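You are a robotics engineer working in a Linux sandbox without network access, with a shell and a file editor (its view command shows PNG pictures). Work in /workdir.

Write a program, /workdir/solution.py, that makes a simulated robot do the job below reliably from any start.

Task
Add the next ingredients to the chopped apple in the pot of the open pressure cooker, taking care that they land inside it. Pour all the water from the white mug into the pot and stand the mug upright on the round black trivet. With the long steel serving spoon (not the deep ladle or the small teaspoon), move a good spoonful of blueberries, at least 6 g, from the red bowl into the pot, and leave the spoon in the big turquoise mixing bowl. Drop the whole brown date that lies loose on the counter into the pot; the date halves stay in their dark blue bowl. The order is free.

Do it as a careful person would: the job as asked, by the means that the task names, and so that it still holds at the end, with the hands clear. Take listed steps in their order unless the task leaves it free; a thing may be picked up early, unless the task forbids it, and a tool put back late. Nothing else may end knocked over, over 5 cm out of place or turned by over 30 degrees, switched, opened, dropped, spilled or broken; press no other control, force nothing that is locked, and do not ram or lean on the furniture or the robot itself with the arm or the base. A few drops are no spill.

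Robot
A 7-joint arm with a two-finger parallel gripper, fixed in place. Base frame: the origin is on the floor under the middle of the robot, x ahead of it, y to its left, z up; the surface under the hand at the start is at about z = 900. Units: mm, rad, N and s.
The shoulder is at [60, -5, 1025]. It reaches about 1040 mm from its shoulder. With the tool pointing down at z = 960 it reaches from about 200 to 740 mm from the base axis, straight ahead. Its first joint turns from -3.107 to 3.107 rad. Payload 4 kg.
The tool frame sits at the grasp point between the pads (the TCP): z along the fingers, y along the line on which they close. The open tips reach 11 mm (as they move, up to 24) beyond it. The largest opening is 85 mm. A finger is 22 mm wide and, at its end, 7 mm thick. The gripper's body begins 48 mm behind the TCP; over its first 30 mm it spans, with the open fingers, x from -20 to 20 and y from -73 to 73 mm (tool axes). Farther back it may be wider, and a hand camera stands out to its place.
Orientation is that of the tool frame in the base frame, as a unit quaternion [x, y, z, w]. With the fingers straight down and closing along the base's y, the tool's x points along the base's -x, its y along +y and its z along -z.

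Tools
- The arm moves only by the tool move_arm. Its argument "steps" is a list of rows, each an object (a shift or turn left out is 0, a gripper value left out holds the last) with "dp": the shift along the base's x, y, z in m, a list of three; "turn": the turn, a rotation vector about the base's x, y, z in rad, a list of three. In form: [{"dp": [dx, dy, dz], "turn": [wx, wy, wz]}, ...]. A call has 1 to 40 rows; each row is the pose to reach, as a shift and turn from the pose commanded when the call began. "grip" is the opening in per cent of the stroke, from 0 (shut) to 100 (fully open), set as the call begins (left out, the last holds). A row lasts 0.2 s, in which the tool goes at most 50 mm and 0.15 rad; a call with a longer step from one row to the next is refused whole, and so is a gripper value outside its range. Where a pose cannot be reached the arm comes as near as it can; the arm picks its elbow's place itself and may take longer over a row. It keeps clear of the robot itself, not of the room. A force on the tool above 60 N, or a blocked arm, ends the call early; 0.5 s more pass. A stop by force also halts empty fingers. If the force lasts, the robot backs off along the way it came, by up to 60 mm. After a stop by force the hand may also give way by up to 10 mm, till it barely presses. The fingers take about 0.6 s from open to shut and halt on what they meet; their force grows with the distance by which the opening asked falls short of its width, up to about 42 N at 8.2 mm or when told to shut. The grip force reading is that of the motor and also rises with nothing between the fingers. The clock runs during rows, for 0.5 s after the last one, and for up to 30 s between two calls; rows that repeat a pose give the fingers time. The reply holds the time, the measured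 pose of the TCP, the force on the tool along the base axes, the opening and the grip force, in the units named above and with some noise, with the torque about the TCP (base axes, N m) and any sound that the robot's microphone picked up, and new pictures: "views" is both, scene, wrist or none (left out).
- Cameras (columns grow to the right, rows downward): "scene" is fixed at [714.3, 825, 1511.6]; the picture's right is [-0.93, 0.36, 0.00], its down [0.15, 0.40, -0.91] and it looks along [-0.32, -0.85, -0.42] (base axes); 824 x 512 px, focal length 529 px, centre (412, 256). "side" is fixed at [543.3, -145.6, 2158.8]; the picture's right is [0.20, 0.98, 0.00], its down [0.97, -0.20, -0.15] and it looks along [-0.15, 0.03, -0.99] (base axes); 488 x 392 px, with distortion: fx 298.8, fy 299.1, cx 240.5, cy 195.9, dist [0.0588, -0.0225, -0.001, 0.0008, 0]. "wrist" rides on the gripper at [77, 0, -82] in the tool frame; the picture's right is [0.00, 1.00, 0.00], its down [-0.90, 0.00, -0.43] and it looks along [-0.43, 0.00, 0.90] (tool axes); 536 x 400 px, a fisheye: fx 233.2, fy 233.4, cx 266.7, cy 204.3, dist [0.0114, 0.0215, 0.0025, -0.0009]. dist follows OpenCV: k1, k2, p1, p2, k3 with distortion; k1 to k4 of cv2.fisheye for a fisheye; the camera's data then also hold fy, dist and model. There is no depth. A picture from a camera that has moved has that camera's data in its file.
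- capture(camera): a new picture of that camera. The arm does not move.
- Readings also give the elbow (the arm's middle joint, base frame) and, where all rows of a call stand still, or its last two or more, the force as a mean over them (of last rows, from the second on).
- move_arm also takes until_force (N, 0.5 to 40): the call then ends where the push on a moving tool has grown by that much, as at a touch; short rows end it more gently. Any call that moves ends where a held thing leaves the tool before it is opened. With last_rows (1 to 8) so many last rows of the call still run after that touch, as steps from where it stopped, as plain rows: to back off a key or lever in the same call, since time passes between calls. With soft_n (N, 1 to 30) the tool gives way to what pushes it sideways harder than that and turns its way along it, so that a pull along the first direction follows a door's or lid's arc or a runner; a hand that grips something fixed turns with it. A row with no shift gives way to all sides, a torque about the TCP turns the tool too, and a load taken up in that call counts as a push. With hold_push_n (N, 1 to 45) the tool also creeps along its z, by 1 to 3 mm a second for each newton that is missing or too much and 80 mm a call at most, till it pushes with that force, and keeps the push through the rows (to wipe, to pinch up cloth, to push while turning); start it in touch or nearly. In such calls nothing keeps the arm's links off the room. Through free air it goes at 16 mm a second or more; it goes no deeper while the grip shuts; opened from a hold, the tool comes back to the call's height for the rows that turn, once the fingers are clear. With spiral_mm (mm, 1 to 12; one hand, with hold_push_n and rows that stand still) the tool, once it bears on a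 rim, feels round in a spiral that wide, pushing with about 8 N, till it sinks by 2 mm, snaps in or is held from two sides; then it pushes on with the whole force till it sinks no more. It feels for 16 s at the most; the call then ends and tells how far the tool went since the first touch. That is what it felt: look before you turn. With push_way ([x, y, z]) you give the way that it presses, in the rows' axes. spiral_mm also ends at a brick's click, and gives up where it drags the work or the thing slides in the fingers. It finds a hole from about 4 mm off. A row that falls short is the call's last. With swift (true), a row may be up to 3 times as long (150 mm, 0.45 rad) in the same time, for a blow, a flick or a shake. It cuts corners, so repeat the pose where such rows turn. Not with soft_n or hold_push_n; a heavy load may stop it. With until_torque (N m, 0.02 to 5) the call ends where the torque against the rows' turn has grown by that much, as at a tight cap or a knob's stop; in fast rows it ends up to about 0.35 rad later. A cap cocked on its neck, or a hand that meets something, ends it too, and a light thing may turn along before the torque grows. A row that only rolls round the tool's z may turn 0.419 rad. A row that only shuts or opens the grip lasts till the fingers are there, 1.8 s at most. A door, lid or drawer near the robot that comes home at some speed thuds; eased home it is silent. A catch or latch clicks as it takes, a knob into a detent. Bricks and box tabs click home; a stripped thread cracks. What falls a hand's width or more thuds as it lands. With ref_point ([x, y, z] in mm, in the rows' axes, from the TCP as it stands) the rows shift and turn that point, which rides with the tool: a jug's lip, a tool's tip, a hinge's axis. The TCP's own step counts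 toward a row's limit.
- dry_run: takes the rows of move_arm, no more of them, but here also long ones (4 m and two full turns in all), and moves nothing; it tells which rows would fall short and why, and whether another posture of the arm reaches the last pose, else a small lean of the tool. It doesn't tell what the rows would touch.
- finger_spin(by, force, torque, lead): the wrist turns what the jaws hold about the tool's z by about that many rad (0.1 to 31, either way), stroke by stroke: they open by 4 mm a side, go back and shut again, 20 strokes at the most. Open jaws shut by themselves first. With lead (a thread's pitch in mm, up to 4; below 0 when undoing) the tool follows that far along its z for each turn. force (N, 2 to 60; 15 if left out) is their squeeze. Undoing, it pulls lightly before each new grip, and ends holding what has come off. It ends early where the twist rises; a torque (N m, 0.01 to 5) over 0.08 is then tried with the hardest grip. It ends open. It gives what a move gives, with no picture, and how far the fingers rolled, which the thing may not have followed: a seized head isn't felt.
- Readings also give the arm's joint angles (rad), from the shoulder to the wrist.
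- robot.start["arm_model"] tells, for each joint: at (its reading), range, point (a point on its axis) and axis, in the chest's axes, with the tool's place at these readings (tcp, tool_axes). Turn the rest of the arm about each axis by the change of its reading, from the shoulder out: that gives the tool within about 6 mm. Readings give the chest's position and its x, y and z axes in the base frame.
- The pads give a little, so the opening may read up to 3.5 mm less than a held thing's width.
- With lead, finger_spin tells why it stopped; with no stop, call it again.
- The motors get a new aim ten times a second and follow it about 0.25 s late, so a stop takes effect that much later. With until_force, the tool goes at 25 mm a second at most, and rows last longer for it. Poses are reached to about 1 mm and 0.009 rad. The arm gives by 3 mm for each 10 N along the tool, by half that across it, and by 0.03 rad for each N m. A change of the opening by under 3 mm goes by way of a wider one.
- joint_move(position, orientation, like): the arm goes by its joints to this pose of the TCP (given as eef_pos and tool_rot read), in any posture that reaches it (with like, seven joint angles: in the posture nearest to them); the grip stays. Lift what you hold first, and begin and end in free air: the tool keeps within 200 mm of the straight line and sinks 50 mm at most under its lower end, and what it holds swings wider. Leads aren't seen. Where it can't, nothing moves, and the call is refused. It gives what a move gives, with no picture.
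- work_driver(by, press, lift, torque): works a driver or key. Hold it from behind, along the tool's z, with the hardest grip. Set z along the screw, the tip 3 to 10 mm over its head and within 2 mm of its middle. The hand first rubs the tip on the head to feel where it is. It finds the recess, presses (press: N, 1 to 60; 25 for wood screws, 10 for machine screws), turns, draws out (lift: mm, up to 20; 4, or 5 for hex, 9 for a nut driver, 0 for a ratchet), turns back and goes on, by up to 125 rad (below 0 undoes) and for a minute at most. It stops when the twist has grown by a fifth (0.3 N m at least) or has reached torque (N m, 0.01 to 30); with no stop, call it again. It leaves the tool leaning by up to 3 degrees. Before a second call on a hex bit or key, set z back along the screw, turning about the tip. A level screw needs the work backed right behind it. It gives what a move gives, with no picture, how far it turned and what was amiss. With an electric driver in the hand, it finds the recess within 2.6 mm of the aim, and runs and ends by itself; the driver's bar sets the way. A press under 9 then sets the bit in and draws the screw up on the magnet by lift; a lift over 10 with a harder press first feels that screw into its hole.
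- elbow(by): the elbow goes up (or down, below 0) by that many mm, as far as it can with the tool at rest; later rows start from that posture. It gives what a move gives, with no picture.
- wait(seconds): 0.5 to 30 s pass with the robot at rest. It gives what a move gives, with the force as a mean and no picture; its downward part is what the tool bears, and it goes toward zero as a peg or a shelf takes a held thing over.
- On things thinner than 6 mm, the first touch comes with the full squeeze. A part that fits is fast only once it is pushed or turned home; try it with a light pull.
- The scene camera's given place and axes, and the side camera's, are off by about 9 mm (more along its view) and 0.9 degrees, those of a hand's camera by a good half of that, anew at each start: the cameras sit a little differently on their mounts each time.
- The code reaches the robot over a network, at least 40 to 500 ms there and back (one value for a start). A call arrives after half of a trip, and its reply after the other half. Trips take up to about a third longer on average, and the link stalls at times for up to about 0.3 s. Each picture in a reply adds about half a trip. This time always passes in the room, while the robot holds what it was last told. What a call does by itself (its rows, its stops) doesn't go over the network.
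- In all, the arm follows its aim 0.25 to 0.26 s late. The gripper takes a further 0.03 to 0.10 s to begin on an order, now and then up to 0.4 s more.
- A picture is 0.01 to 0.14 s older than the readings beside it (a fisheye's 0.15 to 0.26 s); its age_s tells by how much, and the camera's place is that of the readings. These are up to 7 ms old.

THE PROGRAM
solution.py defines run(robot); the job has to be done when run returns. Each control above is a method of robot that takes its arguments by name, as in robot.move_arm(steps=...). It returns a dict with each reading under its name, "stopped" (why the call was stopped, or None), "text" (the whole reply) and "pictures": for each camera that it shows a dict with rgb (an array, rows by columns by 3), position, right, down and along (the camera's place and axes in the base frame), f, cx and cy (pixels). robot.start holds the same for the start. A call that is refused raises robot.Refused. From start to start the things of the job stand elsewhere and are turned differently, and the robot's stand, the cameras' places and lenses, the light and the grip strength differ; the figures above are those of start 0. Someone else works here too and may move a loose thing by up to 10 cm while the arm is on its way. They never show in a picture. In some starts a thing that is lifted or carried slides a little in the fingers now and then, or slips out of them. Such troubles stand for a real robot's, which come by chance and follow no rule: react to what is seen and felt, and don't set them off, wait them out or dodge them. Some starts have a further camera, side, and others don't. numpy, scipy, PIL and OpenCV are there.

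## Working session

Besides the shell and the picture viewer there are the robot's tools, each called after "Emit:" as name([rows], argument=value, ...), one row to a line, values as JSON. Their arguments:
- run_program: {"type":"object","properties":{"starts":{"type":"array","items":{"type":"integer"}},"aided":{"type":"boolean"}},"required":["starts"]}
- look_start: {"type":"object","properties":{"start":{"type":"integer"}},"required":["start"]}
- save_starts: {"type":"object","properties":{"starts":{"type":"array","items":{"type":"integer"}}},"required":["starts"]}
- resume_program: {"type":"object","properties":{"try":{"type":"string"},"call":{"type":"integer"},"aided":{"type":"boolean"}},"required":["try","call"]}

Start 0 reads:
time_s: 0.0
eef_pos: [487.5, -104.8, 1129.3]
tool_rot: [0.0, 1.0, 0.0, 0.0]
wrist_force: [-0.7, 0.7, 1.6]
moment: [-0.02, 0.01, 0.0]
width: 85.0
finger_force: 0.0
joint angles: [0.059, 0.312, 0.452, 1.239, -0.134, 1.62, -2.775]
elbow: [191.1, 1.7, 1421.9]
chest position: [0.0, 0.1, 1024.9]
chest axes: [[1.0, 0.0, 0.0], [0.0, 1.0, 0.0], [0.0, 0.0, 1.0]]
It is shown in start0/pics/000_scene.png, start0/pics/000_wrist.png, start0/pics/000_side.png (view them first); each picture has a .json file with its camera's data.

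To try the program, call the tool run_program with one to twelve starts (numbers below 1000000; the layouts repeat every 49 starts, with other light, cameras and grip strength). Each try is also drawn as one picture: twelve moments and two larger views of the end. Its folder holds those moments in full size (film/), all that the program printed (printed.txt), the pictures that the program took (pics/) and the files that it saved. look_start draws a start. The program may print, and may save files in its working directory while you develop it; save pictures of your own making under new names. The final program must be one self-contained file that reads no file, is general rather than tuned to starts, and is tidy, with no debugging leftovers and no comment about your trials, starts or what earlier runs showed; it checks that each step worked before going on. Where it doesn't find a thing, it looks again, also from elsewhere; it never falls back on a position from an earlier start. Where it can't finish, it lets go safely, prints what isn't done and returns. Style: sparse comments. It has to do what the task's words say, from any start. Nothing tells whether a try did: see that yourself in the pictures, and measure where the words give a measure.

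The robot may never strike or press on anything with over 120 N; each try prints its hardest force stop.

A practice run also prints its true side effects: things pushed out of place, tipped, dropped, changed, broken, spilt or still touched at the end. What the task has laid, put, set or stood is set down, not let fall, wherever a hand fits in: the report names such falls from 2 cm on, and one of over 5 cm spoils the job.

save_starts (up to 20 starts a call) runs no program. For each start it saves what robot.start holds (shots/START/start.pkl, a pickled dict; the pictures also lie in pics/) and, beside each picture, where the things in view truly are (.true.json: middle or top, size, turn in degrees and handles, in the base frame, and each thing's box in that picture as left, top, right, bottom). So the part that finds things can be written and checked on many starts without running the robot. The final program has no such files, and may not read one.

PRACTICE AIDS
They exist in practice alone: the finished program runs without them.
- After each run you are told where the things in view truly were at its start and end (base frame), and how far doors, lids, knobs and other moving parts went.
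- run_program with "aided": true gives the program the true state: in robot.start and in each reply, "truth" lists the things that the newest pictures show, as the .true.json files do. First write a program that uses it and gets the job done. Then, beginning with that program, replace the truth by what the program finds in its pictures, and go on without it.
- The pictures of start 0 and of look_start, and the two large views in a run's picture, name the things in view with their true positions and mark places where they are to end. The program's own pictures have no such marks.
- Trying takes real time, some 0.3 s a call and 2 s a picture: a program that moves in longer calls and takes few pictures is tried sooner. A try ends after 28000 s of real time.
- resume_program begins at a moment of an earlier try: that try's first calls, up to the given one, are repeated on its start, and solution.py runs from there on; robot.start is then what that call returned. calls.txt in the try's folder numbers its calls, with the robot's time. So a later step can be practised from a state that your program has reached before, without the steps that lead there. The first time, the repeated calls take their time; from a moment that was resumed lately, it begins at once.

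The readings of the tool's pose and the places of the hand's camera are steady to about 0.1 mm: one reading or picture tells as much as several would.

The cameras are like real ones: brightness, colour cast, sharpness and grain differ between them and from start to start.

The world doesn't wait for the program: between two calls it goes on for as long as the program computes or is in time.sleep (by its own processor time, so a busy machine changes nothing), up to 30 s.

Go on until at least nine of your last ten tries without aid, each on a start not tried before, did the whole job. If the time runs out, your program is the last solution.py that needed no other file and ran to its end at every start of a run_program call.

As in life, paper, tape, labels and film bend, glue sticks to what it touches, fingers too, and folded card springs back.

```bash
cd /workdir; ls -laR . | head -50; for f in start0/pics/*.json; do echo $f; cat $f; echo; done; nproc; free -g; python3 -V; pip list 2>/dev/null
```

```text
.:
total 16
drwxr-xr-x  4 agent agent 4096 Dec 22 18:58 .
drwxr-xr-x 22 root  root  4096 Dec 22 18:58 ..
drwxr-xr-x  2 agent agent 4096 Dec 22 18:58 pics
drwxr-xr-x  3 agent agent 4096 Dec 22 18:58 start0

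./pics:
total 8
drwxr-xr-x 2 agent agent 4096 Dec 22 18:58 .
drwxr-xr-x 4 agent agent 4096 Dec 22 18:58 ..

./start0:
total 12
drwxr-xr-x 3 agent agent 4096 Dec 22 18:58 .
drwxr-xr-x 4 agent agent 4096 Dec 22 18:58 ..
drwxr-xr-x 2 agent agent 4096 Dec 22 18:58 pics

./start0/pics:
total 1080
drwxr-xr-x 2 agent agent   4096 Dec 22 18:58 .
drwxr-xr-x 3 agent agent   4096 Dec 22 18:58 ..
-rw-r--r-- 1 agent agent    196 Jan  1  1970 000_scene.json
-rw-r--r-- 1 agent agent 522026 Jan  1  1970 000_scene.png
-rw-r--r-- 1 agent agent    274 Jan  1  1970 000_side.json
-rw-r--r-- 1 agent agent 277406 Jan  1  1970 000_side.png
-rw-r--r-- 1 agent agent    270 Jan  1  1970 000_wrist.json
-rw-r--r-- 1 agent agent 281546 Jan  1  1970 000_wrist.png
start0/pics/000_scene.json
{"position": [714.3, 825.0, 1511.6], "right": [-0.9348, 0.3551, 0.0], "down": [0.1507, 0.3966, -0.9056], "along": [-0.3216, -0.8465, -0.4242], "f": 529.3, "cx": 412.0, "cy": 256.0, "age_s": 0.124}
start0/pics/000_side.json
{"position": [543.3, -145.6, 2158.8], "right": [0.2049, 0.9788, 0.0], "down": [0.9679, -0.2026, -0.1484], "along": [-0.1453, 0.0304, -0.9889], "f": 298.8, "cx": 240.5, "cy": 195.9, "fy": 299.1, "dist": [0.0588, -0.0225, -0.001, 0.0008, 0], "model": "radial", "age_s": 0.104}
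start0/pics/000_wrist.json
{"position": [411.0, -105.2, 1211.0], "right": [0.0001, 1.0, 0.0009], "down": [0.9029, -0.0004, 0.4297], "along": [0.4297, 0.0007, -0.9029], "f": 233.2, "cx": 266.7, "cy": 204.3, "fy": 233.4, "dist": [0.0114, 0.0215, 0.0025, -0.0009], "model": "fisheye", "age_s": 0.209}
2
               total        used        free      shared  buff/cache   available
Mem:               3           0           3           0           0           3
Swap:              0           0           0
Python 3.13.15
```

View /workdir/start0/pics/000_scene.png

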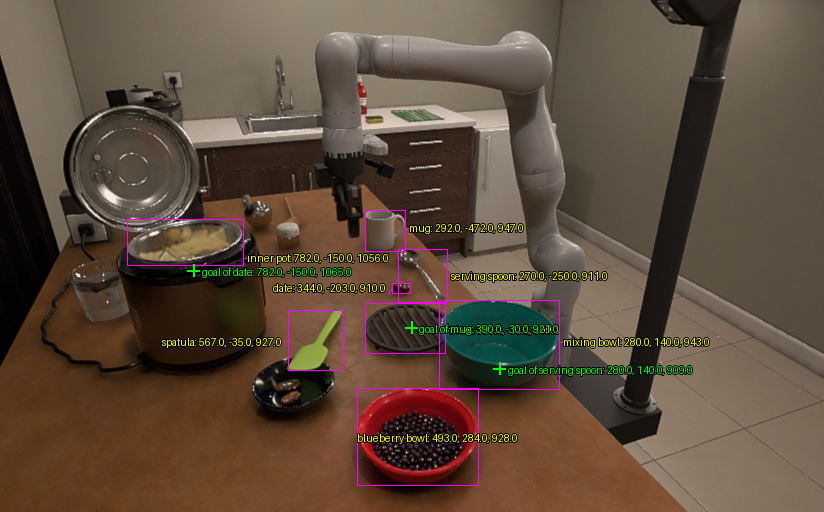

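View /workdir/start0/pics/000_wrist.png

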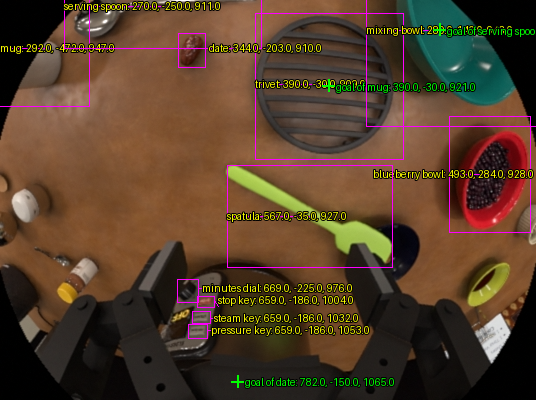

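View /workdir/start0/pics/000_side.png

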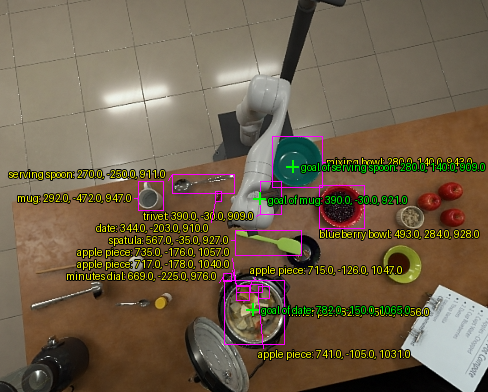

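Emit:
save_starts(starts=[0,1,2,3,4,5,6,7,8,9,10,11,12,13,14,15,16,17,18,19])

```text
shots/0: start.pkl, pics/000_scene.true.json, pics/000_wrist.true.json, pics/000_side.true.json
shots/1: start.pkl, pics/000_scene.true.json, pics/000_wrist.true.json, pics/000_side.true.json
shots/2: start.pkl, pics/000_scene.true.json, pics/000_wrist.true.json, pics/000_side.true.json
shots/3: start.pkl, pics/000_scene.true.json, pics/000_wrist.true.json, pics/000_side.true.json
shots/4: start.pkl, pics/000_scene.true.json, pics/000_wrist.true.json, pics/000_side.true.json
shots/5: start.pkl, pics/000_scene.true.json, pics/000_wrist.true.json, pics/000_side.true.json
shots/6: start.pkl, pics/000_scene.true.json, pics/000_wrist.true.json, pics/000_side.true.json
shots/7: start.pkl, pics/000_scene.true.json, pics/000_wrist.true.json, pics/000_side.true.json
shots/8: start.pkl, pics/000_scene.true.json, pics/000_wrist.true.json, pics/000_side.true.json
shots/9: start.pkl, pics/000_scene.true.json, pics/000_wrist.true.json, pics/000_side.true.json
shots/10: start.pkl, pics/000_scene.true.json, pics/000_wrist.true.json, pics/000_side.true.json
shots/11: start.pkl, pics/000_scene.true.json, pics/000_wrist.true.json, pics/000_side.true.json
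shots/12: start.pkl, pics/000_scene.true.json, pics/000_wrist.true.json, pics/000_side.true.json
shots/13: start.pkl, pics/000_scene.true.json, pics/000_wrist.true.json, pics/000_side.true.json
shots/14: start.pkl, pics/000_scene.true.json, pics/000_wrist.true.json, pics/000_side.true.json
shots/15: start.pkl, pics/000_scene.true.json, pics/000_wrist.true.json, pics/000_side.true.json
shots/16: start.pkl, pics/000_scene.true.json, pics/000_wrist.true.json, pics/000_side.true.json
shots/17: start.pkl, pics/000_scene.true.json, pics/000_wrist.true.json, pics/000_side.true.json
shots/18: start.pkl, pics/000_scene.true.json, pics/000_wrist.true.json, pics/000_side.true.json
shots/19: start.pkl, pics/000_scene.true.json, pics/000_wrist.true.json, pics/000_side.true.json
```

```bash
cd /workdir; mkdir -p dev v; cat > dev/summ.py <<'E'
import json,glob,pickle,sys,numpy as np,cv2,os
def truth(s):
    T={}
    for f in glob.glob(f'/workdir/shots/{s}/pics/*.true.json'):
        for t in json.load(open(f))['things']: T[t['name']]=t
    return T
if __name__=='__main__':
  S=sorted(int(x) for x in os.listdir('shots'))
  for n in ['mug','inner pot','trivet','serving spoon','blueberry bowl','mixing bowl','date','spatula','pressure key']:
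    print(n)
    for s in S:
        t=truth(s).get(n)
        if t: print(' ',s,t['centre'],t.get('size'),t.get('yaw'),t.get('tilt'),t.get('foot_top_z'),t.get('handles',''))
        else: print(' ',s,None)
  for s in S:
    d=pickle.load(open(f'shots/{s}/start.pkl','rb'))
    print(s,d['eef_pos'],d['tool_rot'],d['chest position'] if 'chest position' in d else '',{c:(p['position'].tolist(),p['f'],p['rgb'].shape) for c,p in d['pictures'].items()}, set(truth(s))-set(truth(0)))
E
python3 dev/summ.py
python3 - <<'E'
import cv2,numpy as np
for cam in ['scene','wrist','side']:
  for k in range(0,20,6):
    ims=[cv2.imread(f'/workdir/shots/{s}/pics/000_{cam}.png') for s in range(k,min(k+6,20))]
    h,w=max(i.shape[0] for i in ims),max(i.shape[1] for i in ims)
    M=np.zeros((h*3,w*2,3),np.uint8)
    for j,i in enumerate(ims): M[j//2*h:j//2*h+i.shape[0],j%2*w:j%2*w+i.shape[1]]=i
    cv2.imwrite(f'/workdir/v/{cam}{k}.png',M)
E
```

```text
mug
  0 [292.0, -472.0, 947.0] [116.0, 78.0, 95.0] -175.0 0 [900.0, 995.0] [[239.0, -476.0, 955.0]]
  1 [445.0, -428.0, 947.0] [116.0, 78.0, 95.0] 40.0 0 [900.0, 995.0] [[486.0, -393.0, 955.0]]
  2 [469.0, -568.0, 947.0] [116.0, 78.0, 95.0] -56.0 0 [900.0, 995.0] [[500.0, -612.0, 955.0]]
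  3 [431.0, -369.0, 947.0] [116.0, 78.0, 95.0] -179.0 0 [900.0, 995.0] [[378.0, -371.0, 955.0]]
  4 [477.0, -421.0, 947.0] [116.0, 78.0, 95.0] 109.0 0 [900.0, 995.0] [[460.0, -370.0, 955.0]]
  5 [513.0, -266.0, 947.0] [116.0, 78.0, 95.0] -47.0 0 [900.0, 995.0] [[550.0, -305.0, 955.0]]
  6 [56.0, -589.0, 947.0] [116.0, 78.0, 95.0] -169.0 0 [900.0, 995.0] [[3.0, -599.0, 955.0]]
  7 [368.0, -452.0, 947.0] [116.0, 78.0, 95.0] 6.0 0 [900.0, 995.0] [[421.0, -446.0, 955.0]]
  8 [305.0, -475.0, 947.0] [116.0, 78.0, 95.0] -47.0 0 [900.0, 995.0] [[341.0, -515.0, 955.0]]
  9 [309.0, -478.0, 947.0] [116.0, 78.0, 95.0] -137.0 0 [900.0, 995.0] [[270.0, -515.0, 955.0]]
  10 [405.0, -560.0, 947.0] [116.0, 78.0, 95.0] -38.0 0 [900.0, 995.0] [[447.0, -593.0, 955.0]]
  11 [402.0, -451.0, 947.0] [116.0, 78.0, 95.0] -101.0 0 [900.0, 995.0] [[391.0, -503.0, 955.0]]
  12 [437.0, -249.0, 947.0] [116.0, 78.0, 95.0] 16.0 0 [900.0, 995.0] [[489.0, -234.0, 955.0]]
  13 [439.0, -329.0, 947.0] [116.0, 78.0, 95.0] -180.0 0 [900.0, 995.0] [[386.0, -330.0, 955.0]]
  14 [291.0, -234.0, 947.0] [116.0, 78.0, 95.0] -172.0 0 [900.0, 995.0] [[238.0, -242.0, 955.0]]
  15 [335.0, -511.0, 947.0] [116.0, 78.0, 95.0] 62.0 0 [900.0, 995.0] [[360.0, -464.0, 955.0]]
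  16 [407.0, -464.0, 947.0] [116.0, 78.0, 95.0] 61.0 0 [900.0, 995.0] [[433.0, -417.0, 955.0]]
  17 [414.0, -472.0, 947.0] [116.0, 78.0, 95.0] 22.0 0 [900.0, 995.0] [[463.0, -452.0, 955.0]]
  18 [424.0, -376.0, 947.0] [116.0, 78.0, 95.0] -51.0 0 [900.0, 995.0] [[458.0, -418.0, 955.0]]
  19 [331.0, -523.0, 947.0] [116.0, 78.0, 95.0] -96.0 0 [900.0, 995.0] [[325.0, -576.0, 955.0]]
inner pot
  0 [782.0, -150.0, 1056.0] [199.0, 199.0, 137.0] -57.0 0 [988.0, 1125.0] 
  1 [782.0, -150.0, 1056.0] [199.0, 199.0, 137.0] -57.0 0 [988.0, 1125.0] 
  2 [832.0, -150.0, 1056.0] [199.0, 199.0, 137.0] -57.0 0 [988.0, 1125.0] 
  3 [782.0, -150.0, 1056.0] [199.0, 199.0, 137.0] -57.0 0 [988.0, 1125.0] 
  4 [832.0, -150.0, 1056.0] [199.0, 199.0, 137.0] -57.0 0 [988.0, 1125.0] 
  5 [832.0, -100.0, 1056.0] [199.0, 199.0, 137.0] -57.0 0 [988.0, 1125.0] 
  6 [482.0, -695.0, 1056.0] [199.0, 199.0, 137.0] -102.0 0 [988.0, 1125.0] 
  7 [782.0, -150.0, 1056.0] [199.0, 199.0, 137.0] -57.0 0 [988.0, 1125.0] 
  8 [782.0, -150.0, 1056.0] [199.0, 199.0, 137.0] -57.0 0 [988.0, 1125.0] 
  9 [782.0, -100.0, 1056.0] [199.0, 199.0, 137.0] -57.0 0 [988.0, 1125.0] 
  10 [832.0, -200.0, 1056.0] [199.0, 199.0, 137.0] -57.0 0 [988.0, 1125.0] 
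  11 [782.0, -150.0, 1056.0] [199.0, 199.0, 137.0] -57.0 0 [988.0, 1125.0] 
  12 [782.0, -100.0, 1056.0] [199.0, 199.0, 137.0] -57.0 0 [988.0, 1125.0] 
  13 [782.0, -200.0, 1056.0] [199.0, 199.0, 137.0] -57.0 0 [988.0, 1125.0] 
  14 [782.0, -200.0, 1056.0] [199.0, 199.0, 137.0] -57.0 0 [988.0, 1125.0] 
  15 [782.0, -150.0, 1056.0] [199.0, 199.0, 137.0] -57.0 0 [988.0, 1125.0] 
  16 [782.0, -100.0, 1056.0] [199.0, 199.0, 137.0] -57.0 0 [988.0, 1125.0] 
  17 [782.0, -150.0, 1056.0] [199.0, 199.0, 137.0] -57.0 0 [988.0, 1125.0] 
  18 [782.0, -100.0, 1056.0] [199.0, 199.0, 137.0] -57.0 0 [988.0, 1125.0] 
  19 [832.0, -150.0, 1056.0] [199.0, 199.0, 137.0] -57.0 0 [988.0, 1125.0] 
trivet
  0 [390.0, -30.0, 909.0] [180.0, 180.0, 18.0] -90.0 0 [900.0, 918.0] 
  1 [390.0, -30.0, 909.0] [180.0, 180.0, 18.0] -90.0 0 [900.0, 918.0] 
  2 [440.0, -30.0, 909.0] [180.0, 180.0, 18.0] -90.0 0 [900.0, 918.0] 
  3 [390.0, -30.0, 909.0] [180.0, 180.0, 18.0] -90.0 0 [900.0, 918.0] 
  4 [440.0, -30.0, 909.0] [180.0, 180.0, 18.0] -90.0 0 [900.0, 918.0] 
  5 [440.0, 20.0, 909.0] [180.0, 180.0, 18.0] -90.0 0 [900.0, 918.0] 
  6 [290.0, -332.0, 909.0] [180.0, 180.0, 18.0] -135.0 0 [900.0, 918.0] 
  7 [390.0, -30.0, 909.0] [180.0, 180.0, 18.0] -90.0 0 [900.0, 918.0] 
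  8 [390.0, -30.0, 909.0] [180.0, 180.0, 18.0] -90.0 0 [900.0, 918.0] 
  9 [390.0, 20.0, 909.0] [180.0, 180.0, 18.0] -90.0 0 [900.0, 918.0] 
  10 [440.0, -80.0, 909.0] [180.0, 180.0, 18.0] -90.0 0 [900.0, 918.0] 
  11 [390.0, -30.0, 909.0] [180.0, 180.0, 18.0] -90.0 0 [900.0, 918.0] 
  12 [307.0, -3.0, 909.0] [180.0, 180.0, 18.0] 1.0 0 [900.0, 918.0] 
  13 [390.0, -80.0, 909.0] [180.0, 180.0, 18.0] -90.0 0 [900.0, 918.0] 
  14 [390.0, -80.0, 909.0] [180.0, 180.0, 18.0] -90.0 0 [900.0, 918.0] 
  15 [390.0, -30.0, 909.0] [180.0, 180.0, 18.0] -90.0 0 [900.0, 918.0] 
  16 [390.0, 20.0, 909.0] [180.0, 180.0, 18.0] -90.0 0 [900.0, 918.0] 
  17 [390.0, -30.0, 909.0] [180.0, 180.0, 18.0] -90.0 0 [900.0, 918.0] 
  18 [390.0, 20.0, 909.0] [180.0, 180.0, 18.0] -90.0 0 [900.0, 918.0] 
  19 [440.0, -30.0, 909.0] [180.0, 180.0, 18.0] -90.0 0 [900.0, 918.0] 
serving spoon
  0 [270.0, -250.0, 911.0] [268.0, 57.0, 21.0] -90.0 0 [900.0, 922.0] [[270.0, -213.0, 910.0]]
  1 [248.0, -292.0, 911.0] [268.0, 57.0, 21.0] 92.0 0 [900.0, 922.0] [[249.0, -329.0, 910.0]]
  2 [266.0, -263.0, 911.0] [268.0, 57.0, 21.0] -90.0 0 [900.0, 922.0] [[266.0, -226.0, 910.0]]
  3 [263.0, -324.0, 911.0] [268.0, 57.0, 21.0] -83.0 0 [900.0, 922.0] [[259.0, -287.0, 910.0]]
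  4 [304.0, -277.0, 911.0] [268.0, 57.0, 21.0] 71.0 0 [900.0, 922.0] [[292.0, -312.0, 910.0]]
  5 [337.0, -279.0, 911.0] [268.0, 57.0, 21.0] 99.0 0 [900.0, 922.0] [[343.0, -316.0, 910.0]]
  6 [49.0, -403.0, 911.0] [268.0, 57.0, 21.0] -135.0 0 [900.0, 922.0] [[76.0, -376.0, 910.0]]
  7 [234.0, -336.0, 911.0] [268.0, 57.0, 21.0] -100.0 0 [900.0, 922.0] [[240.0, -299.0, 910.0]]
  8 [231.0, -255.0, 911.0] [268.0, 57.0, 21.0] -78.0 0 [900.0, 922.0] [[223.0, -218.0, 910.0]]
  9 [296.0, -234.0, 911.0] [268.0, 57.0, 21.0] 74.0 0 [900.0, 922.0] [[286.0, -270.0, 910.0]]
  10 [405.0, -393.0, 911.0] [268.0, 57.0, 21.0] -168.0 0 [900.0, 922.0] [[442.0, -385.0, 910.0]]
  11 [270.0, -250.0, 911.0] [268.0, 57.0, 21.0] -90.0 0 [900.0, 922.0] [[270.0, -213.0, 910.0]]
  12 [244.0, -255.0, 911.0] [268.0, 57.0, 21.0] 75.0 0 [900.0, 922.0] [[235.0, -291.0, 910.0]]
  13 [267.0, -394.0, 911.0] [268.0, 57.0, 21.0] -86.0 0 [900.0, 922.0] [[264.0, -357.0, 910.0]]
  14 [280.0, -491.0, 911.0] [268.0, 57.0, 21.0] 58.0 0 [900.0, 922.0] [[260.0, -523.0, 910.0]]
  15 [270.0, -250.0, 911.0] [268.0, 57.0, 21.0] -90.0 0 [900.0, 922.0] [[270.0, -213.0, 910.0]]
  16 [287.0, -222.0, 911.0] [268.0, 57.0, 21.0] 80.0 0 [900.0, 922.0] [[281.0, -259.0, 910.0]]
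  17 [255.0, -418.0, 911.0] [268.0, 57.0, 21.0] 70.0 0 [900.0, 922.0] [[242.0, -453.0, 910.0]]
  18 [243.0, -263.0, 911.0] [268.0, 57.0, 21.0] 110.0 0 [900.0, 922.0] [[256.0, -298.0, 910.0]]
  19 [365.0, -310.0, 911.0] [268.0, 57.0, 21.0] 97.0 0 [900.0, 922.0] [[369.0, -347.0, 910.0]]
blueberry bowl
  0 [493.0, 284.0, 928.0] [177.0, 174.0, 55.0] -93.0 0 [900.0, 955.0] 
  1 [518.0, 322.0, 928.0] [177.0, 174.0, 55.0] 60.0 0 [900.0, 955.0] 
  2 [530.0, 190.0, 928.0] [177.0, 174.0, 55.0] -90.0 0 [900.0, 955.0] 
  3 [480.0, 190.0, 928.0] [177.0, 174.0, 55.0] -90.0 0 [900.0, 955.0] 
  4 [574.0, 294.0, 928.0] [177.0, 174.0, 55.0] -16.0 0 [900.0, 955.0] 
  5 [530.0, 240.0, 928.0] [177.0, 174.0, 55.0] -90.0 0 [900.0, 955.0] 
  6 [509.0, -240.0, 928.0] [177.0, 174.0, 55.0] -135.0 0 [900.0, 955.0] 
  7 [480.0, 190.0, 928.0] [177.0, 174.0, 55.0] -90.0 0 [900.0, 955.0] 
  8 [480.0, 190.0, 928.0] [177.0, 174.0, 55.0] -90.0 0 [900.0, 955.0] 
  9 [480.0, 240.0, 928.0] [177.0, 174.0, 55.0] -90.0 0 [900.0, 955.0] 
  10 [530.0, 140.0, 928.0] [177.0, 174.0, 55.0] -90.0 0 [900.0, 955.0] 
  11 [480.0, 190.0, 928.0] [177.0, 174.0, 55.0] -90.0 0 [900.0, 955.0] 
  12 [523.0, 346.0, 928.0] [177.0, 174.0, 55.0] -90.0 0 [900.0, 955.0] 
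  13 [480.0, 140.0, 928.0] [177.0, 174.0, 55.0] -90.0 0 [900.0, 955.0] 
  14 [480.0, 140.0, 928.0] [177.0, 174.0, 55.0] -90.0 0 [900.0, 955.0] 
  15 [480.0, 190.0, 928.0] [177.0, 174.0, 55.0] -90.0 0 [900.0, 955.0] 
  16 [480.0, 240.0, 928.0] [177.0, 174.0, 55.0] -90.0 0 [900.0, 955.0] 
  17 [480.0, 190.0, 928.0] [177.0, 174.0, 55.0] -90.0 0 [900.0, 955.0] 
  18 [480.0, 240.0, 928.0] [177.0, 174.0, 55.0] -90.0 0 [900.0, 955.0] 
  19 [530.0, 190.0, 928.0] [177.0, 174.0, 55.0] -90.0 0 [900.0, 955.0] 
mixing bowl
  0 [280.0, 140.0, 943.0] [212.0, 209.0, 86.0] -90.0 0 [900.0, 986.0] 
  1 [280.0, 140.0, 943.0] [212.0, 209.0, 86.0] -90.0 0 [900.0, 986.0] 
  2 [330.0, 140.0, 943.0] [212.0, 209.0, 86.0] -90.0 0 [900.0, 986.0] 
  3 [280.0, 140.0, 943.0] [212.0, 209.0, 86.0] -90.0 0 [900.0, 986.0] 
  4 [330.0, 140.0, 943.0] [212.0, 209.0, 86.0] -90.0 0 [900.0, 986.0] 
  5 [330.0, 190.0, 943.0] [212.0, 209.0, 86.0] -90.0 0 [900.0, 986.0] 
  6 [332.0, -134.0, 943.0] [212.0, 209.0, 86.0] -135.0 0 [900.0, 986.0] 
  7 [280.0, 140.0, 943.0] [212.0, 209.0, 86.0] -90.0 0 [900.0, 986.0] 
  8 [280.0, 140.0, 943.0] [212.0, 209.0, 86.0] -90.0 0 [900.0, 986.0] 
  9 [280.0, 190.0, 943.0] [212.0, 209.0, 86.0] -90.0 0 [900.0, 986.0] 
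  10 [330.0, 90.0, 943.0] [212.0, 209.0, 86.0] -90.0 0 [900.0, 986.0] 
  11 [280.0, 140.0, 943.0] [212.0, 209.0, 86.0] -90.0 0 [900.0, 986.0] 
  12 [278.0, 241.0, 943.0] [212.0, 209.0, 86.0] 87.0 0 [900.0, 986.0] 
  13 [280.0, 90.0, 943.0] [212.0, 209.0, 86.0] -90.0 0 [900.0, 986.0] 
  14 [280.0, 90.0, 943.0] [212.0, 209.0, 86.0] -90.0 0 [900.0, 986.0] 
  15 [280.0, 140.0, 943.0] [212.0, 209.0, 86.0] -90.0 0 [900.0, 986.0] 
  16 [280.0, 190.0, 943.0] [212.0, 209.0, 86.0] -90.0 0 [900.0, 986.0] 
  17 [280.0, 140.0, 943.0] [212.0, 209.0, 86.0] -90.0 0 [900.0, 986.0] 
  18 [280.0, 190.0, 943.0] [212.0, 209.0, 86.0] -90.0 0 [900.0, 986.0] 
  19 [330.0, 140.0, 943.0] [212.0, 209.0, 86.0] -90.0 0 [900.0, 986.0] 
date
  0 [344.0, -203.0, 910.0] [42.0, 25.0, 19.0] 154.0 0 [900.0, 919.0] 
  1 [341.0, -174.0, 910.0] [42.0, 25.0, 19.0] 162.0 0 [900.0, 919.0] 
  2 [313.0, -77.0, 910.0] [42.0, 25.0, 19.0] -88.0 0 [900.0, 919.0] 
  3 [421.0, -248.0, 910.0] [42.0, 25.0, 19.0] 73.0 0 [900.0, 919.0] 
  4 [417.0, -282.0, 910.0] [42.0, 25.0, 19.0] 139.0 0 [900.0, 919.0] 
  5 [287.0, -5.0, 910.0] [42.0, 25.0, 19.0] -15.0 0 [900.0, 919.0] 
  6 [145.0, -462.0, 910.0] [42.0, 25.0, 19.0] 35.0 0 [900.0, 919.0] 
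  7 [348.0, -209.0, 910.0] [42.0, 25.0, 19.0] -10.0 0 [900.0, 919.0] 
  8 [376.0, -214.0, 910.0] [42.0, 25.0, 19.0] -66.0 0 [900.0, 919.0] 
  9 [243.0, -43.0, 910.0] [42.0, 25.0, 19.0] -8.0 0 [900.0, 919.0] 
  10 [286.0, -228.0, 910.0] [42.0, 25.0, 19.0] -61.0 0 [900.0, 919.0] 
  11 [443.0, -204.0, 910.0] [42.0, 25.0, 19.0] 112.0 0 [900.0, 919.0] 
  12 [350.0, -159.0, 910.0] [42.0, 25.0, 19.0] 45.0 0 [900.0, 919.0] 
  13 [347.0, -448.0, 910.0] [42.0, 25.0, 19.0] -88.0 0 [900.0, 919.0] 
  14 [426.0, -320.0, 910.0] [42.0, 25.0, 19.0] -94.0 0 [900.0, 919.0] 
  15 [432.0, -212.0, 910.0] [42.0, 25.0, 19.0] -62.0 0 [900.0, 919.0] 
  16 [239.0, -5.0, 910.0] [42.0, 25.0, 19.0] -75.0 0 [900.0, 919.0] 
  17 [358.0, -214.0, 910.0] [42.0, 25.0, 19.0] 101.0 0 [900.0, 919.0] 
  18 [387.0, -199.0, 910.0] [42.0, 25.0, 19.0] 24.0 0 [900.0, 919.0] 
  19 [468.0, -248.0, 910.0] [42.0, 25.0, 19.0] 46.0 0 [900.0, 919.0] 
spatula
  0 [567.0, -35.0, 927.0] [278.0, 54.0, 9.0] 64.0 10 [899.0, 956.0] 
  1 [567.0, -35.0, 927.0] [278.0, 54.0, 9.0] 64.0 10 [899.0, 956.0] 
  2 [617.0, -35.0, 927.0] [278.0, 54.0, 9.0] 64.0 10 [899.0, 956.0] 
  3 [567.0, -35.0, 927.0] [278.0, 54.0, 9.0] 64.0 10 [899.0, 956.0] 
  4 [617.0, -35.0, 927.0] [278.0, 54.0, 9.0] 64.0 10 [899.0, 956.0] 
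  5 [617.0, 15.0, 927.0] [278.0, 54.0, 9.0] 64.0 10 [899.0, 956.0] 
  6 None
  7 [567.0, -35.0, 927.0] [278.0, 54.0, 9.0] 64.0 10 [899.0, 956.0] 
  8 [567.0, -35.0, 927.0] [278.0, 54.0, 9.0] 64.0 10 [899.0, 956.0] 
  9 [567.0, 15.0, 927.0] [278.0, 54.0, 9.0] 64.0 10 [899.0, 956.0] 
  10 [617.0, -85.0, 927.0] [278.0, 54.0, 9.0] 64.0 10 [899.0, 956.0] 
  11 [567.0, -35.0, 927.0] [278.0, 54.0, 9.0] 64.0 10 [899.0, 956.0] 
  12 [567.0, 15.0, 927.0] [278.0, 54.0, 9.0] 64.0 10 [899.0, 956.0] 
  13 [567.0, -85.0, 927.0] [278.0, 54.0, 9.0] 64.0 10 [899.0, 956.0] 
  14 [567.0, -85.0, 927.0] [278.0, 54.0, 9.0] 64.0 10 [899.0, 956.0] 
  15 [567.0, -35.0, 927.0] [278.0, 54.0, 9.0] 64.0 10 [899.0, 956.0] 
  16 [567.0, 15.0, 927.0] [278.0, 54.0, 9.0] 64.0 10 [899.0, 956.0] 
  17 [567.0, -35.0, 927.0] [278.0, 54.0, 9.0] 64.0 10 [899.0, 956.0] 
  18 [567.0, 15.0, 927.0] [278.0, 54.0, 9.0] 64.0 10 [899.0, 956.0] 
  19 [617.0, -35.0, 927.0] [278.0, 54.0, 9.0] 64.0 10 [899.0, 956.0] 
pressure key
  0 [659.0, -186.0, 1053.0] None None None None [[658.0, -187.0, 1053.0]]
  1 [659.0, -186.0, 1053.0] None None None None [[658.0, -187.0, 1053.0]]
  2 [709.0, -186.0, 1053.0] None None None None [[708.0, -187.0, 1053.0]]
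  3 [659.0, -186.0, 1053.0] None None None None [[658.0, -187.0, 1053.0]]
  4 [709.0, -186.0, 1053.0] None None None None [[708.0, -187.0, 1053.0]]
  5 [709.0, -136.0, 1053.0] None None None None [[708.0, -137.0, 1053.0]]
  6 None
  7 [659.0, -186.0, 1053.0] None None None None [[658.0, -187.0, 1053.0]]
  8 [659.0, -186.0, 1053.0] None None None None [[658.0, -187.0, 1053.0]]
  9 [659.0, -136.0, 1053.0] None None None None [[658.0, -137.0, 1053.0]]
  10 [709.0, -236.0, 1053.0] None None None None [[708.0, -237.0, 1053.0]]
  11 [659.0, -186.0, 1053.0] None None None None [[658.0, -187.0, 1053.0]]
  12 None
  13 [659.0, -236.0, 1053.0] None None None None [[658.0, -237.0, 1053.0]]
  14 [659.0, -236.0, 1053.0] None None None None [[658.0, -237.0, 1053.0]]
  15 [659.0, -186.0, 1053.0] None None None None [[658.0, -187.0, 1053.0]]
  16 [659.0, -136.0, 1053.0] None None None None [[658.0, -137.0, 1053.0]]
  17 [659.0, -186.0, 1053.0] None None None None [[658.0, -187.0, 1053.0]]
  18 [659.0, -136.0, 1053.0] None None None None [[658.0, -137.0, 1053.0]]
  19 [709.0, -186.0, 1053.0] None None None None [[708.0, -187.0, 1053.0]]
0 [487.5, -104.8, 1129.3] [0.0, 1.0, 0.0, 0.0] [0.0, 0.1, 1024.9] {'scene': ([714.3, 825.0, 1511.6], 529.3, (512, 824, 3)), 'wrist': ([411.0, -105.2, 1211.0], 233.2, (400, 536, 3)), 'side': ([543.3, -145.6, 2158.8], 298.8, (392, 488, 3))} set()
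1 [491.0, -87.7, 1129.3] [0.0, 1.0, 0.0, 0.0] [0.1, 0.0, 1024.9] {'scene': ([160.1, -907.2, 1410.1], 472.0, (512, 824, 3)), 'wrist': ([413.7, -88.0, 1211.0], 233.2, (400, 536, 3)), 'side': ([376.9, -217.7, 2121.3], 312.5, (392, 488, 3))} set()
2 [488.0, -102.6, 1129.3] [0.0, 1.0, 0.0, 0.0] [0.0, 0.1, 1025.0] {'scene': ([745.6, 788.5, 1435.0], 557.5, (512, 824, 3)), 'wrist': ([410.7, -102.0, 1211.2], 233.2, (400, 536, 3)), 'side': ([478.8, 108.3, 2163.1], 363.7, (392, 488, 3))} {'simmer key'}
3 [486.1, -110.3, 1129.3] [0.0, 1.0, 0.0, 0.0] [-0.1, 0.0, 1024.8] {'scene': ([542.5, 828.9, 1493.8], 556.3, (512, 824, 3)), 'wrist': ([409.7, -110.9, 1211.2], 233.2, (400, 536, 3)), 'side': ([724.6, 58.7, 2111.8], 473.2, (392, 488, 3))} set()
4 [490.8, -89.6, 1129.4] [0.0, 1.0, 0.0, 0.0] [-0.1, -0.1, 1024.7] {'scene': ([257.0, 789.5, 1542.5], 444.3, (512, 824, 3)), 'wrist': ([414.0, -88.9, 1211.2], 233.2, (400, 536, 3)), 'side': ([317.4, 51.4, 2100.0], 290.5, (392, 488, 3))} set()
5 [372.7, -27.2, 1129.1] [0.0, 1.0, 0.0, 0.0] [0.1, 0.1, 1024.7] {'scene': ([258.8, -914.4, 1469.3], 488.4, (512, 824, 3)), 'wrist': ([295.8, -26.5, 1211.1], 233.2, (400, 536, 3)), 'side': ([576.7, 179.3, 2108.9], 361.4, (392, 488, 3))} {'date bowl', 'simmer key'}
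6 [373.8, -2.3, 1129.1] [0.001, 1.0, 0.0, 0.001] [-0.1, -0.1, 1024.8] {'scene': ([1069.2, 51.6, 1537.9], 573.7, (512, 824, 3)), 'wrist': ([297.1, -1.8, 1210.8], 233.2, (400, 536, 3)), 'side': ([339.8, -499.3, 2144.6], 315.7, (392, 488, 3))} set()
7 [486.9, 97.2, 1129.8] [0.0, 1.0, 0.001, 0.001] [-0.2, 0.0, 1024.8] {'scene': ([282.2, -1026.0, 1488.6], 508.5, (512, 824, 3)), 'wrist': ([409.7, 97.6, 1211.2], 233.2, (400, 536, 3)), 'side': ([81.2, -79.8, 2083.9], 299.3, (392, 488, 3))} {'date bowl', 'date half'}
8 [485.5, 102.3, 1129.5] [0.0, 1.0, 0.0, 0.0] [-0.0, 0.2, 1024.8] {'scene': ([155.5, 759.5, 1493.0], 516.4, (512, 824, 3)), 'wrist': ([408.3, 101.9, 1211.3], 233.2, (400, 536, 3)), 'side': ([566.5, 14.5, 2166.1], 343.4, (392, 488, 3))} {'date bowl', 'date half'}
9 [371.0, -44.4, 1129.2] [0.0, 1.0, 0.0, 0.0] [0.0, -0.0, 1025.0] {'scene': ([1130.9, 534.4, 1574.8], 703.4, (512, 824, 3)), 'wrist': ([293.7, -44.1, 1211.2], 233.2, (400, 536, 3)), 'side': ([658.1, 100.2, 2141.1], 391.9, (392, 488, 3))} set()
10 [492.2, 70.5, 1129.4] [0.0, 1.0, 0.0, 0.0] [0.2, 0.1, 1024.9] {'scene': ([142.3, -1065.1, 1549.8], 542.9, (512, 824, 3)), 'wrist': ([416.0, 70.7, 1211.1], 233.2, (400, 536, 3)), 'side': ([787.0, -512.5, 2117.1], 401.0, (392, 488, 3))} {'date bowl', 'date half'}
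11 [487.1, -106.6, 1129.3] [0.0, 1.0, 0.0, 0.0] [0.0, 0.1, 1024.8] {'scene': ([423.3, 853.3, 1350.8], 560.9, (512, 824, 3)), 'wrist': ([409.6, -106.9, 1211.3], 233.2, (400, 536, 3)), 'side': ([731.2, -86.7, 2136.0], 404.2, (392, 488, 3))} set()
12 [372.6, -28.5, 1129.2] [0.0, 1.0, 0.0, 0.0] [0.0, 0.1, 1024.9] {'scene': ([546.9, 940.7, 1435.3], 514.5, (512, 824, 3)), 'wrist': ([296.2, -28.2, 1211.2], 233.2, (400, 536, 3)), 'side': ([463.6, -295.4, 2084.1], 399.4, (392, 488, 3))} {'date bowl', 'date half'}
13 [369.9, 41.4, 1129.2] [0.0, 1.0, 0.0, 0.0] [0.0, 0.2, 1024.8] {'scene': ([100.1, -1027.9, 1437.8], 504.8, (512, 824, 3)), 'wrist': ([293.6, 40.8, 1211.0], 233.2, (400, 536, 3)), 'side': ([342.5, -100.0, 2161.8], 299.7, (392, 488, 3))} {'date bowl', 'date half'}
14 [491.1, 77.6, 1129.5] [0.0, 1.0, 0.0, 0.0] [-0.1, 0.2, 1024.9] {'scene': ([289.9, 1105.8, 1527.1], 703.4, (512, 824, 3)), 'wrist': ([414.7, 78.2, 1211.3], 233.2, (400, 536, 3)), 'side': ([463.7, -543.6, 2135.5], 379.0, (392, 488, 3))} {'date bowl', 'date half'}
15 [485.9, 100.7, 1129.6] [0.0, 1.0, 0.0, 0.0] [0.0, -0.1, 1024.8] {'scene': ([373.5, 829.1, 1403.0], 538.4, (512, 824, 3)), 'wrist': ([408.9, 100.3, 1211.1], 233.2, (400, 536, 3)), 'side': ([600.8, 137.5, 2142.4], 390.8, (392, 488, 3))} {'date bowl', 'date half'}
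16 [371.6, -40.8, 1129.3] [0.0, 1.0, 0.0, 0.0] [-0.2, -0.0, 1024.8] {'scene': ([394.9, -1038.0, 1499.4], 541.0, (512, 824, 3)), 'wrist': ([294.6, -40.2, 1211.3], 233.2, (400, 536, 3)), 'side': ([607.2, 54.1, 2152.9], 396.5, (392, 488, 3))} {'simmer key'}
17 [486.7, 98.2, 1129.4] [0.0, 1.0, 0.0, 0.0] [0.1, 0.1, 1024.7] {'scene': ([164.3, -1049.1, 1462.5], 493.3, (512, 824, 3)), 'wrist': ([409.8, 97.7, 1211.2], 233.2, (400, 536, 3)), 'side': ([373.0, -45.7, 2176.3], 270.7, (392, 488, 3))} {'date bowl', 'date half'}
18 [370.5, -48.7, 1129.2] [0.0, 1.0, 0.0, 0.0] [-0.1, -0.1, 1024.8] {'scene': ([474.1, -974.2, 1507.3], 534.0, (512, 824, 3)), 'wrist': ([293.2, -49.3, 1211.0], 233.2, (400, 536, 3)), 'side': ([610.1, -76.4, 2144.3], 342.6, (392, 488, 3))} {'simmer key'}
19 [487.1, -106.2, 1129.3] [0.0, 1.0, 0.0, 0.0] [-0.0, -0.2, 1024.7] {'scene': ([33.6, 675.1, 1480.0], 501.1, (512, 824, 3)), 'wrist': ([411.0, -105.9, 1211.1], 233.2, (400, 536, 3)), 'side': ([405.3, -52.7, 2179.1], 239.4, (392, 488, 3))} {'warm key', 'simmer key'}
```

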